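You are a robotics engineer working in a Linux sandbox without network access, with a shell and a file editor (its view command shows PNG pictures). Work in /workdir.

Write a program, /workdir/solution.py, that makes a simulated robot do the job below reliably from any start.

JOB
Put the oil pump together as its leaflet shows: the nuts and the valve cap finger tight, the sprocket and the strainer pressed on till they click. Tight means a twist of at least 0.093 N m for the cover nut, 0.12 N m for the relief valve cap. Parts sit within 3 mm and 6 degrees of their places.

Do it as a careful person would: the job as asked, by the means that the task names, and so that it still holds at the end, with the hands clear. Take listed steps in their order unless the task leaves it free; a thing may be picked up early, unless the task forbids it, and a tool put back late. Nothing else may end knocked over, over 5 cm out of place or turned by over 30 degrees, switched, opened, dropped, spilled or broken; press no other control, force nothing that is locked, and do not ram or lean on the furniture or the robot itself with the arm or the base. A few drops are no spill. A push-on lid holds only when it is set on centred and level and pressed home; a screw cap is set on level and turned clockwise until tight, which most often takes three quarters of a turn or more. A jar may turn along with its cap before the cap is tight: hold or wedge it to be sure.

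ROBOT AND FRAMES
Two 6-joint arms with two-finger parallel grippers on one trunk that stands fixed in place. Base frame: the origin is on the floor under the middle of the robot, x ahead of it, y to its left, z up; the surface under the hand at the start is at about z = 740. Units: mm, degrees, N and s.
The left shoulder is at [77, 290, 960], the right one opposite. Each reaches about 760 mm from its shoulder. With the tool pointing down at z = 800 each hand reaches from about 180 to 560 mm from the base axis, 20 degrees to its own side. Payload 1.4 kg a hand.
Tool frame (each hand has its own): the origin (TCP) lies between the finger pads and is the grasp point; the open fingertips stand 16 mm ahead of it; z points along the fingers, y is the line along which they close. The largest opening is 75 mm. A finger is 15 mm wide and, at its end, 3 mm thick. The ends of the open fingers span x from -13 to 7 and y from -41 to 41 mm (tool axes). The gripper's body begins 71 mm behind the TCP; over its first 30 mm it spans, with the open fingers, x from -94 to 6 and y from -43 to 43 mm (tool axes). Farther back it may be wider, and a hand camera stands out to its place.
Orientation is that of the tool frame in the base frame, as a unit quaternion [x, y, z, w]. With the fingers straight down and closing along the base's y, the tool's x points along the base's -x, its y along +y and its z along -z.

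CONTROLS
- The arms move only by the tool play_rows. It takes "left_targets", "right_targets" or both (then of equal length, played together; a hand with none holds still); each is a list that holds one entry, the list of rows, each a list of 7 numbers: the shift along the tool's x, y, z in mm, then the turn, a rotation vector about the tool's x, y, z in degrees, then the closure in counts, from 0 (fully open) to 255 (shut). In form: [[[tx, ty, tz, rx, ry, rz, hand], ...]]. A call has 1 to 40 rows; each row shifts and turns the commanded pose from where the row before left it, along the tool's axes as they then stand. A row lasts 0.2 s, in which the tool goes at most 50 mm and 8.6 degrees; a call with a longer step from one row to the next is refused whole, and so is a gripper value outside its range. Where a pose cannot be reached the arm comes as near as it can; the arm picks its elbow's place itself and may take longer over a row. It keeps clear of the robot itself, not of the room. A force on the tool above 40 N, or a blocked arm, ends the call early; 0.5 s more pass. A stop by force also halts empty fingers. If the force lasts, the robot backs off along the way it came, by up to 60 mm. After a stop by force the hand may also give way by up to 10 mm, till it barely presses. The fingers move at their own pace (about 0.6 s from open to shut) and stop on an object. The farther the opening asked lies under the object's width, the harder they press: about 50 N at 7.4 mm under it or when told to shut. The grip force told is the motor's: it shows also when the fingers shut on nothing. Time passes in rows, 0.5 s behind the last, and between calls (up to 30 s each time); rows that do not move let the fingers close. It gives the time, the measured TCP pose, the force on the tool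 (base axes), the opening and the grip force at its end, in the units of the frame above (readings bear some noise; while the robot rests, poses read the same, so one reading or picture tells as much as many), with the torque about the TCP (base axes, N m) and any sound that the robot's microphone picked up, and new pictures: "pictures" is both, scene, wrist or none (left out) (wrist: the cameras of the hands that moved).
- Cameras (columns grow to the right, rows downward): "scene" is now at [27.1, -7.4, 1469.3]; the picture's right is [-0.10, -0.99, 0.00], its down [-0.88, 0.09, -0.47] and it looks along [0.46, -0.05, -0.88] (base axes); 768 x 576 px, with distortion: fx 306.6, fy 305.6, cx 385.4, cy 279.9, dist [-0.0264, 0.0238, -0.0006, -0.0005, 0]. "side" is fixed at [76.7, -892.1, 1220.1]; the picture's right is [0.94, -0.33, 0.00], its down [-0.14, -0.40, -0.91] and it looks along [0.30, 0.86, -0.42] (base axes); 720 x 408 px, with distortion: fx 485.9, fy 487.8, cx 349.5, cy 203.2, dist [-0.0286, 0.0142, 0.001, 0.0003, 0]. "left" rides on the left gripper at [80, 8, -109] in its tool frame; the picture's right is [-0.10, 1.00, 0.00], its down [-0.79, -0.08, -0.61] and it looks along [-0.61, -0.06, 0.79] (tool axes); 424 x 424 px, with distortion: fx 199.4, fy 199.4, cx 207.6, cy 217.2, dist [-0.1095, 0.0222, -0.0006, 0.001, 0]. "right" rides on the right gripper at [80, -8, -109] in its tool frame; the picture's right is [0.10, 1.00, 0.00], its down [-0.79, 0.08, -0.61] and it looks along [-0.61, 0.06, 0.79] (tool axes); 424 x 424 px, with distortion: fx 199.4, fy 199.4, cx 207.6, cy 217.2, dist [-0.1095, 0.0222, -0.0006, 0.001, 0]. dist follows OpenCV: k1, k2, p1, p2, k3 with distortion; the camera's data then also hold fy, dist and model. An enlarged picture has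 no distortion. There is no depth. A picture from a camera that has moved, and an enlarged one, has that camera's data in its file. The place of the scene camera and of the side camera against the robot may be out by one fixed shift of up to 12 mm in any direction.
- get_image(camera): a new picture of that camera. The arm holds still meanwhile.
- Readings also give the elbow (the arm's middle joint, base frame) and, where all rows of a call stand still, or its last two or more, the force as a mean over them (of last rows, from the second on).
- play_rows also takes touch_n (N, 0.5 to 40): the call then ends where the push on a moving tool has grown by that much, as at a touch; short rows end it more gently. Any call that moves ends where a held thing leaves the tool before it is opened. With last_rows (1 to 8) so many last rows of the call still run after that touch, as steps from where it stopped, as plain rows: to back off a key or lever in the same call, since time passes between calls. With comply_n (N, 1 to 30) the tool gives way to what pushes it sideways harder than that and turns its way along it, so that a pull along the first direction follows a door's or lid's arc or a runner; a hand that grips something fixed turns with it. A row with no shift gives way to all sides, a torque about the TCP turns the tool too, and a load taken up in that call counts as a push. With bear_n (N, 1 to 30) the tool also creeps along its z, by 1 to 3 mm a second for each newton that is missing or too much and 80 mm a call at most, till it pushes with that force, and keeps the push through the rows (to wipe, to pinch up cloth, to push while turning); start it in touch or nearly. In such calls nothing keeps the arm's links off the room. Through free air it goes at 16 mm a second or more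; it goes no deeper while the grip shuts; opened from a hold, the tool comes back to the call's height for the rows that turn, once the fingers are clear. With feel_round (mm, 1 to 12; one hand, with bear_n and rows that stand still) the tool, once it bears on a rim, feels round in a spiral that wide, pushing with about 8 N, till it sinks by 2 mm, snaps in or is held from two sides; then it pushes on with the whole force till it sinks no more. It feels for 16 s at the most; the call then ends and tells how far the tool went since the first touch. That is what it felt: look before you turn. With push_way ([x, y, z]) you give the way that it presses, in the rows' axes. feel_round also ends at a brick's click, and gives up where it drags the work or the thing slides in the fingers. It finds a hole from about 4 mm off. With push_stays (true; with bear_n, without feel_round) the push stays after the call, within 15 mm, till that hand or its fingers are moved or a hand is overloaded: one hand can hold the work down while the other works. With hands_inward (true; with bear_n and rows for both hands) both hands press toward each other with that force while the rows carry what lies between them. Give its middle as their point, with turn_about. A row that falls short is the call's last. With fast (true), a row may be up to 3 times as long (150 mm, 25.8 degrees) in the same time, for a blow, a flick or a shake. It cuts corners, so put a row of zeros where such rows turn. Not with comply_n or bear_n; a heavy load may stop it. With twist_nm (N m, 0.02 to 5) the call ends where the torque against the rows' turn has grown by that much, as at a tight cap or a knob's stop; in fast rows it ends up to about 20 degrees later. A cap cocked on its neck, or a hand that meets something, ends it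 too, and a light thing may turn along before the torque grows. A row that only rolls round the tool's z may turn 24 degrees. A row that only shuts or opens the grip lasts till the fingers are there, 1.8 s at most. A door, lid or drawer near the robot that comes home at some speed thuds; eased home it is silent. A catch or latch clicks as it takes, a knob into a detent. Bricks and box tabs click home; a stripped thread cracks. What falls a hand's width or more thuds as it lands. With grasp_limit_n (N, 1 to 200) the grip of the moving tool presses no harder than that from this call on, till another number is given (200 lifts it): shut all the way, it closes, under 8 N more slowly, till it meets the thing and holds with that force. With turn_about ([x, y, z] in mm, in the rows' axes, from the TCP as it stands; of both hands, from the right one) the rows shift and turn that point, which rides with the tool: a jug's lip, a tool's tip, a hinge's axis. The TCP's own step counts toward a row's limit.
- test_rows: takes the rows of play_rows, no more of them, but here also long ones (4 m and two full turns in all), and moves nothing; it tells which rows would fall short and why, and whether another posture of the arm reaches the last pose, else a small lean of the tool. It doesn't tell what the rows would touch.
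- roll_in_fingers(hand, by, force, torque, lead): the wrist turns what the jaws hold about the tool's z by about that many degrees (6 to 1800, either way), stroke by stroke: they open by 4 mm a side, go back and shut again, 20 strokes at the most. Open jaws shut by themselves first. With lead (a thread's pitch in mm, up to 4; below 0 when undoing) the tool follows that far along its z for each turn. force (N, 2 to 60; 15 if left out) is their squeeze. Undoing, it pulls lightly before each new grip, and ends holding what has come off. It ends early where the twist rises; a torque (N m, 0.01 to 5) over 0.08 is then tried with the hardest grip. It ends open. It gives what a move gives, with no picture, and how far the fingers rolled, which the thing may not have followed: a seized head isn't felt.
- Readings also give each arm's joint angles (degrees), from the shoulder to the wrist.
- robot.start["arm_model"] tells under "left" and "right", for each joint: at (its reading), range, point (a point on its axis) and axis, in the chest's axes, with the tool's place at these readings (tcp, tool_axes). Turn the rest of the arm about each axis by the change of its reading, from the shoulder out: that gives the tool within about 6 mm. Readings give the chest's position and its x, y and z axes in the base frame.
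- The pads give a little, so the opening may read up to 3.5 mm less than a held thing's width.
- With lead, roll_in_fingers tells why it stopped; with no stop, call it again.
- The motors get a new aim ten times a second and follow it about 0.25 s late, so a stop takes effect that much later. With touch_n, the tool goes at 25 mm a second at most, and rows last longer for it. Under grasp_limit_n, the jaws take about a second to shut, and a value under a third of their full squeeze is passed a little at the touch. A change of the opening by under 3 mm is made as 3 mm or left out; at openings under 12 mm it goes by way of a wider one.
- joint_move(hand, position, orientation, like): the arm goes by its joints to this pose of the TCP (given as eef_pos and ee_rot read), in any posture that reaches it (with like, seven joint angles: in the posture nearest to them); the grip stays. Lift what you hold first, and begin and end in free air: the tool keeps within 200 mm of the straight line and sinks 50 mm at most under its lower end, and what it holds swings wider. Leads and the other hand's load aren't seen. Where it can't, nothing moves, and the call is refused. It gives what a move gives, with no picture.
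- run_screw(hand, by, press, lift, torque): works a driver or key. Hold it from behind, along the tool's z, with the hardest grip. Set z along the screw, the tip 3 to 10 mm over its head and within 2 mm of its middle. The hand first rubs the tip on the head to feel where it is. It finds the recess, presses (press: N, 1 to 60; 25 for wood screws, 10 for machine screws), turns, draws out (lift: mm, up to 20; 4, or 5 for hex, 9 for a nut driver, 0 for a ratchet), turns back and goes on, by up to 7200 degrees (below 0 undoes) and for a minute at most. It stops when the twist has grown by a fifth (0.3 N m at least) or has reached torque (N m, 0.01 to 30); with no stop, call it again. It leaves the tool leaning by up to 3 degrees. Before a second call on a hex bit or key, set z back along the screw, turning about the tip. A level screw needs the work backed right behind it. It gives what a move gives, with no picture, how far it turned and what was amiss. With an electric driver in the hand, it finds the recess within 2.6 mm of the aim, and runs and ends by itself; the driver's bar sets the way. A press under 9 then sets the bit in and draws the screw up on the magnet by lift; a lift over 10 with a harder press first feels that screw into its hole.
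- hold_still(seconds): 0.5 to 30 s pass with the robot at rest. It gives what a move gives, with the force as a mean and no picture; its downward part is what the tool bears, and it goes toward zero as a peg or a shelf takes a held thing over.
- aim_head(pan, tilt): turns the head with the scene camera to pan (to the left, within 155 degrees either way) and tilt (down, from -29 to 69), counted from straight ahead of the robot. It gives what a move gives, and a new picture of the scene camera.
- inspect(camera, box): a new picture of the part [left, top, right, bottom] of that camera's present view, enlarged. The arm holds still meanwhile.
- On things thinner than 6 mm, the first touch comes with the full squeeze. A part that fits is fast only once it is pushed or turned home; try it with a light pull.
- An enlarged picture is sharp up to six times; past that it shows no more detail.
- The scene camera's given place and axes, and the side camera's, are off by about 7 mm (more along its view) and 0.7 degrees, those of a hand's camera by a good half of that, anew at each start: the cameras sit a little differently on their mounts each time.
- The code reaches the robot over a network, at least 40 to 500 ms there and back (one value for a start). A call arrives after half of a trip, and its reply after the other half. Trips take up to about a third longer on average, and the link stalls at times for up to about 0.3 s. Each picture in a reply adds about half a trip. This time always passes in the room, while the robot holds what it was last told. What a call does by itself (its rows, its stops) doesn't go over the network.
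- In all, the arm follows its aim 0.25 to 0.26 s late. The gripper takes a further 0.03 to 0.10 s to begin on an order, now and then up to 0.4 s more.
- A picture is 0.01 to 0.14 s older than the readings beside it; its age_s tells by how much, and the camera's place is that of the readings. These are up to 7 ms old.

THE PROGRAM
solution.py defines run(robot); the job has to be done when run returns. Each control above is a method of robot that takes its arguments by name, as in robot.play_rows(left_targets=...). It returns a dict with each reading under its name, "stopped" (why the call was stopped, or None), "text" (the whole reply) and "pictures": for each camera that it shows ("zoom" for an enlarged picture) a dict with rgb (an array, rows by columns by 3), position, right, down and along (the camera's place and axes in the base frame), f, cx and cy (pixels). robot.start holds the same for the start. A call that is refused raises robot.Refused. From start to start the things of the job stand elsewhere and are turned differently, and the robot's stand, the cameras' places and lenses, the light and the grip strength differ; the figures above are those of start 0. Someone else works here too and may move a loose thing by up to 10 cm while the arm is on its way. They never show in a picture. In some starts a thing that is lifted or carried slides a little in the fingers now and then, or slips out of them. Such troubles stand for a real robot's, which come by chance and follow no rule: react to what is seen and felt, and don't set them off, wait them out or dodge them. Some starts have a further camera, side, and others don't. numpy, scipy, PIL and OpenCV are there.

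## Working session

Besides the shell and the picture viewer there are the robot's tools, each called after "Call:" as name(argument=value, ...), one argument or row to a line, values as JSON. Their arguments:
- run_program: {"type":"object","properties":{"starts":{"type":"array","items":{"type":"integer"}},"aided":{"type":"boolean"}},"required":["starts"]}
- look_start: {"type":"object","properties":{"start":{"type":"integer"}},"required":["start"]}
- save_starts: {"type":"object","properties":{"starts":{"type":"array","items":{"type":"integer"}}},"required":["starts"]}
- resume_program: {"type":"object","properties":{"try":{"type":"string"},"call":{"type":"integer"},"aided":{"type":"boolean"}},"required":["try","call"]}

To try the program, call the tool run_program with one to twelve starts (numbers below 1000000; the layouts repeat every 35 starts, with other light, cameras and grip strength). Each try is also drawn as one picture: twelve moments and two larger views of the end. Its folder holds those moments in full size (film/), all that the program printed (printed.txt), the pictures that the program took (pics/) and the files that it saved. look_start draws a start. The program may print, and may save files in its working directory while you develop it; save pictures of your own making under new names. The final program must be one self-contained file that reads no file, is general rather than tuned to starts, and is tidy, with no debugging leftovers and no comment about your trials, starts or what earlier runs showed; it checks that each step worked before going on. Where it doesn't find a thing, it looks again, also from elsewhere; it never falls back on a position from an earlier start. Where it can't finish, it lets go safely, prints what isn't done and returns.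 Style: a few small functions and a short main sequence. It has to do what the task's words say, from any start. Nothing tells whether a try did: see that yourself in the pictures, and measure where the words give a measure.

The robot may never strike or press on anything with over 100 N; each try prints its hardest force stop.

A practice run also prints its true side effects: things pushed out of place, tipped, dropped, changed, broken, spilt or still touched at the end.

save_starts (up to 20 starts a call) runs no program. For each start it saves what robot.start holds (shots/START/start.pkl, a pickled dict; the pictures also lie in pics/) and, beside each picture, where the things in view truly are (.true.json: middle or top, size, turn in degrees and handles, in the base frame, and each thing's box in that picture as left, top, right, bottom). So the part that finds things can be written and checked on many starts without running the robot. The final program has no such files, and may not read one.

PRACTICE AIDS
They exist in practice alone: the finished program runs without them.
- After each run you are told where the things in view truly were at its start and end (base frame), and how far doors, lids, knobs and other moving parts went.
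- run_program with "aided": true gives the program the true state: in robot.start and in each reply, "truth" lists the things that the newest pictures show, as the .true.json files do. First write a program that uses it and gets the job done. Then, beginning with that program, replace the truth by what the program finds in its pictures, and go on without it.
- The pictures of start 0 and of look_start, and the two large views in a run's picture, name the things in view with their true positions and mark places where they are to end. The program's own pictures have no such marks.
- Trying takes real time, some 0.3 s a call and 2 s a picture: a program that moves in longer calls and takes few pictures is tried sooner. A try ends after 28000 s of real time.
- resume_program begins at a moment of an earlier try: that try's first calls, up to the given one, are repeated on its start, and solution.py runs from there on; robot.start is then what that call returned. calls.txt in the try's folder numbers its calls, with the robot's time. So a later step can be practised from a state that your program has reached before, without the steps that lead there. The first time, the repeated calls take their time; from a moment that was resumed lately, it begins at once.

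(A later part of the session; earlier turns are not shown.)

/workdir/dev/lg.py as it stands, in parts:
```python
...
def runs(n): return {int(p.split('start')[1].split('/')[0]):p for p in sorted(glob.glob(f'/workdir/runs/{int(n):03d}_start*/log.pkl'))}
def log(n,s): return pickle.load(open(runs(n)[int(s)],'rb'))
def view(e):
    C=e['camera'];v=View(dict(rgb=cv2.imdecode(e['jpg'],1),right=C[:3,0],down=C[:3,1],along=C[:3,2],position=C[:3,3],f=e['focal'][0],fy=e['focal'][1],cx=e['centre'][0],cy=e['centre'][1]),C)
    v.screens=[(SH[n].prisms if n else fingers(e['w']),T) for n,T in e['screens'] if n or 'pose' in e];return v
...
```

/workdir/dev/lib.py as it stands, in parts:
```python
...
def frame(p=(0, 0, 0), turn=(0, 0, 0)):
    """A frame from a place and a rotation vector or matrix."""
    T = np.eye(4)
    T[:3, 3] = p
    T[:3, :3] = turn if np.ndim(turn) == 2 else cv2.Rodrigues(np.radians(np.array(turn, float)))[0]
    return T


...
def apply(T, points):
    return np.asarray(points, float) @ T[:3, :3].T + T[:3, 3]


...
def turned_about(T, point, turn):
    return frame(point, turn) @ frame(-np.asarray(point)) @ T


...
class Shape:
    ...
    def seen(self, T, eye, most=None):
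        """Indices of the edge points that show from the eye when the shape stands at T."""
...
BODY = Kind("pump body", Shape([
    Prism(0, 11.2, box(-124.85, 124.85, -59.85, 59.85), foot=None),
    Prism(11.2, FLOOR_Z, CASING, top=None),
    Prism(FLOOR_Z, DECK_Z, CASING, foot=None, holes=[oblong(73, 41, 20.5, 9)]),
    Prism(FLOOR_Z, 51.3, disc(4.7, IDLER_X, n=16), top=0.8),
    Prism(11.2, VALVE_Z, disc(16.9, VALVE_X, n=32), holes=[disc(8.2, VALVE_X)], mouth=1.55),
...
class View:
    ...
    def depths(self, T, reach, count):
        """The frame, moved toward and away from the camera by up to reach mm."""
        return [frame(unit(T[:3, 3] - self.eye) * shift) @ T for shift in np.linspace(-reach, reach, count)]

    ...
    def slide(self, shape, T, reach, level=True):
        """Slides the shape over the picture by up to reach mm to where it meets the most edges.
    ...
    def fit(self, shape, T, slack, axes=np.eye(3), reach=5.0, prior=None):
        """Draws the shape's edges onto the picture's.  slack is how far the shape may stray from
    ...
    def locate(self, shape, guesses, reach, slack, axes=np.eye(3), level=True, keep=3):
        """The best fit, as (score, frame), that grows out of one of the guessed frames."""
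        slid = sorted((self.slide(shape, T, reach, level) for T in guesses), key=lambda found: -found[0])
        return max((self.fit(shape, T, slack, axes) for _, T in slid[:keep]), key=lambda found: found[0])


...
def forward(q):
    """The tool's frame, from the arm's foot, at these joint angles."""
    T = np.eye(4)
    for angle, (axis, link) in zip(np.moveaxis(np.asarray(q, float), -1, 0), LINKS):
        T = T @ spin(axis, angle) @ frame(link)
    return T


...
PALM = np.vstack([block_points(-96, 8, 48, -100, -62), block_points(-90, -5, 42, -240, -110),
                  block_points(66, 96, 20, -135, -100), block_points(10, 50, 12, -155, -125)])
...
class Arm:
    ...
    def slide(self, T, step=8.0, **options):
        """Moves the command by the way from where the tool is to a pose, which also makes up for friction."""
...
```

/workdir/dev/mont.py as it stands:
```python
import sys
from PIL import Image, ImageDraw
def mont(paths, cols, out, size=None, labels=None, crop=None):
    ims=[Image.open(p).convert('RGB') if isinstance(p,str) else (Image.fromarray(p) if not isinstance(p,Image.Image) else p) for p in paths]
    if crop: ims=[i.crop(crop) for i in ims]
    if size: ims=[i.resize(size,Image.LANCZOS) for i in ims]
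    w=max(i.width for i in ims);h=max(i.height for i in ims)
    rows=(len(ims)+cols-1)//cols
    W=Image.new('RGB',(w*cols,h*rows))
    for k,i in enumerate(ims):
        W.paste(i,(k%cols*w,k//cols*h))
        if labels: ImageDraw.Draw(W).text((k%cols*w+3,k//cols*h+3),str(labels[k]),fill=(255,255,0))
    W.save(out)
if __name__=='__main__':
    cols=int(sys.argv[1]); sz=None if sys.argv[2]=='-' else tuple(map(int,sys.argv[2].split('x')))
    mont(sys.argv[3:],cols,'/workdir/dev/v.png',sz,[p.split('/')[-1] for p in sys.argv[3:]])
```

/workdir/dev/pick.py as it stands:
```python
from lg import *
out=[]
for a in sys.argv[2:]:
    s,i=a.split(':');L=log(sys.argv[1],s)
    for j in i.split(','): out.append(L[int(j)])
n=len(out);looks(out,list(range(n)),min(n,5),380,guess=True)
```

```bash
cd /workdir/dev; export OPENBLAS_NUM_THREADS=1; cat > t.py <<'E'
from lg import *
cam=lambda q,sd:apply(forward(q),(80,8*sd,-109))
def gap(q,sd):
    P=apply(forward(q),PALM);k=np.hypot(P[:,0],P[:,1]).argmin();return P[k],np.hypot(*P[k,:2])
q=np.array([-4.4,-6,143.6,39,3.1,15.3]);print('stuck',cam(q,-1),gap(q,-1))
print('park',cam([40,-22,112,86,0,0],1),gap([40,-22,112,86,0,0],1))
R=[]
for n in (11,12,13,14,15,16):
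  for s in runs(n):
    for e in log(n,s):
        if e['tag']=='move' and np.isfinite(e['q']).all(): p,d=gap(e['q'],1);R.append((round(d),n,s,p.round(),e['q'].round()))
R.sort(key=lambda r:r[0]);seen=set()
for r in R:
    if (r[0]//3,r[2]) not in seen: print(r);seen.add((r[0]//3,r[2]))
    if len(seen)>14: break
E
python3 t.py; python3 pick.py 16 8:25,26,28,30,32,34,36,38
```

```text
stuck [ 89.7  15.  -17.5] (array([69.2, 10.7,  7.7]), np.float64(69.98396515405867))
park [ 34.4  39.3 165.1] (array([ 25.9,  21.7, 190. ]), np.float64(33.790248987080254))Traceback (most recent call last):
  File "/workdir/dev/t.py", line 11, in <module>
    if e['tag']=='move' and np.isfinite(e['q']).all(): p,d=gap(e['q'],1);R.append((round(d),n,s,p.round(),e['q'].round()))
       ~^^^^^^^
TypeError: tuple indices must be integers or slices, not str
```

```bash
cd /workdir/dev; export OPENBLAS_NUM_THREADS=1; cat > t.py <<'E'
from lg import *
def gap(q,sd):
    P=apply(forward(q),PALM);d=norm(P-np.c_[0*P[:,:2],np.minimum(P[:,2],0)],axis=1);k=d.argmin();return P[k],d[k]
R=[]
for n in (13,14,15,16):
  for s in runs(n):
    for e in log(n,s):
        if isinstance(e,dict) and e['tag']=='move' and np.isfinite(e['q']).all(): p,d=gap(e['q'],1);R.append((round(d),n,s,p.round(),e['q'].round()))
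R.sort(key=lambda r:r[0]);seen=set()
for r in R:
    if (r[0]//5,r[2]) not in seen: print(r);seen.add((r[0]//5,r[2]))
    if len(seen)>8: break
E
python3 t.py
```

```text
(69, 16, 13, array([69.,  9.,  2.]), array([ -4., -10., 140.,  47.,   3.,  15.]))
(70, 16, 13, array([69., 11.,  8.]), array([ -4.,  -6., 144.,  39.,   3.,  15.]))
(75, 16, 30, array([ 71., -24., -10.]), array([ 22., -45., 155.,  31., -10., -31.]))
(78, 16, 13, array([51., 59., -4.]), array([ 38., -31., 149.,  25., -17.,  -5.]))
(78, 16, 8, array([ 59.,  52., -11.]), array([ 49., -34., 151.,  23.,   7., -11.]))
(90, 16, 8, array([ 34., -83., -10.]), array([-43., -34., 152.,  22.,  -0., -24.]))
(98, 16, 30, array([ 75., -63.,  -6.]), array([-39., -29., 148.,  20.,  10.,  -7.]))
(110, 14, 13, array([109.,  13.,  13.]), array([  8., -36., 148.,  50.,  36.,  83.]))
(131, 16, 28, array([131.,   1., -45.]), array([ -0.,  13., 136.,  24.,  -0.,  -8.]))
```

View /workdir/dev/v.png

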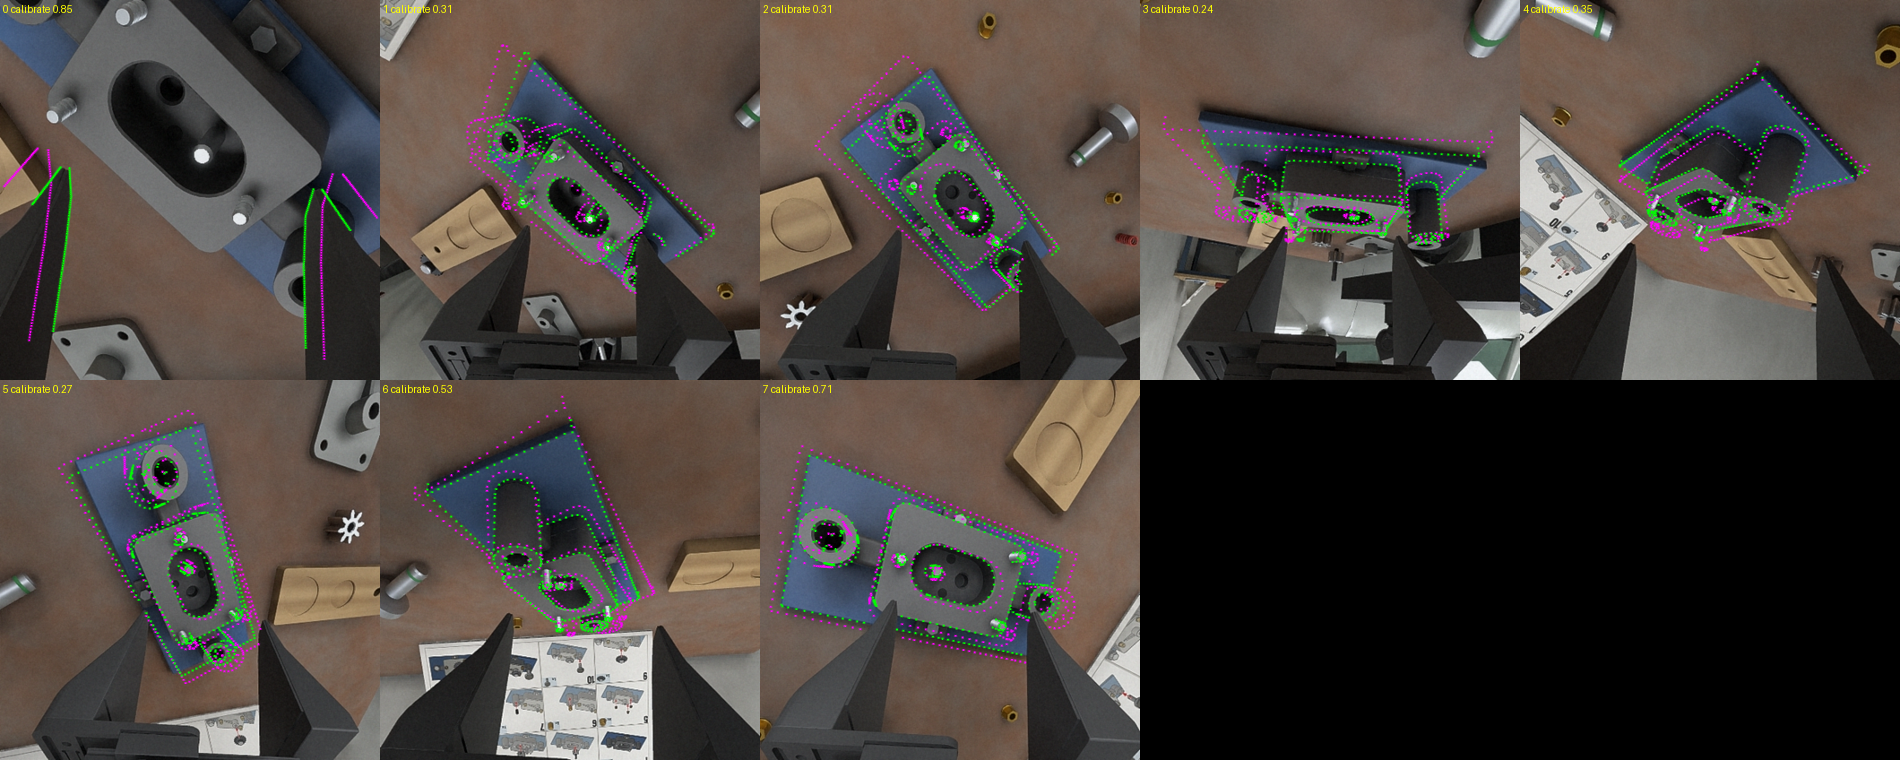

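```bash
cd /workdir/dev; export OPENBLAS_NUM_THREADS=1; cat > t.py <<'E'
from lg import *
import time
rng=np.random.default_rng(1)
def A(v,G):
    sl=(25,25,25,6,6,6);s,T=v.locate(BODY.shape,v.depths(G,16,5),80,sl,level=False);return v.fit(BODY.shape,T,sl)
def B(v,G,reach=16,angles=(-4,0,4),keep=3):
    sl=(25,25,25,6,6,6);mid=apply(G,BODY.shape.middle)
    gs=[turned_about(T,mid,(0,0,a)) for T in v.depths(G,20,3) for a in angles]
    sd=sorted((v.slide(BODY.shape,T,80,False) for T in gs),key=lambda f:-f[0])
    return max((v.fit(BODY.shape,v.fit(BODY.shape,T,sl,reach=reach)[1],sl) for _,T in sd[:keep]),key=lambda f:f[0])
E=[e for e in log(16,8) if e['tag']=='look' and e['by'][-1]=='calibrate' and e['fits'][-1][0]!='pads']
for f in (A,B,lambda v,G:B(v,G,25),lambda v,G:B(v,G,20,(0,),2)):
    t=time.time();out=[];o2=[]
    for e in E[8:]:
        v=view(e);out.append(f(v,e['fits'][-1][1])[0])
    rng=np.random.default_rng(1)
    for e in E[:8]:
        v=view(e);T=e['fits'][-1][3]
        for k in range(3):
            G=frame(rng.normal(0,14,3))@turned_about(T,apply(T,BODY.shape.middle),rng.normal(0,3.5,3));o2.append(f(v,G)[0]>e['fits'][-1][2]-.06)
    print(np.round(np.array(out)*100),np.mean(o2),(time.time()-t)/32)
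E
python3 t.py
```

```text
[42. 71. 26. 44. 23. 62. 71. 66.] 0.6666666666666666 0.24107270687818527
[71. 71. 75. 69. 73. 64. 71. 67.] 0.9583333333333334 0.41780269891023636
[71. 71. 75. 69. 73. 64. 71. 67.] 1.0 0.45175541937351227
[71. 71. 75. 69. 73. 64. 71. 67.] 0.8333333333333334 0.2776903435587883
```

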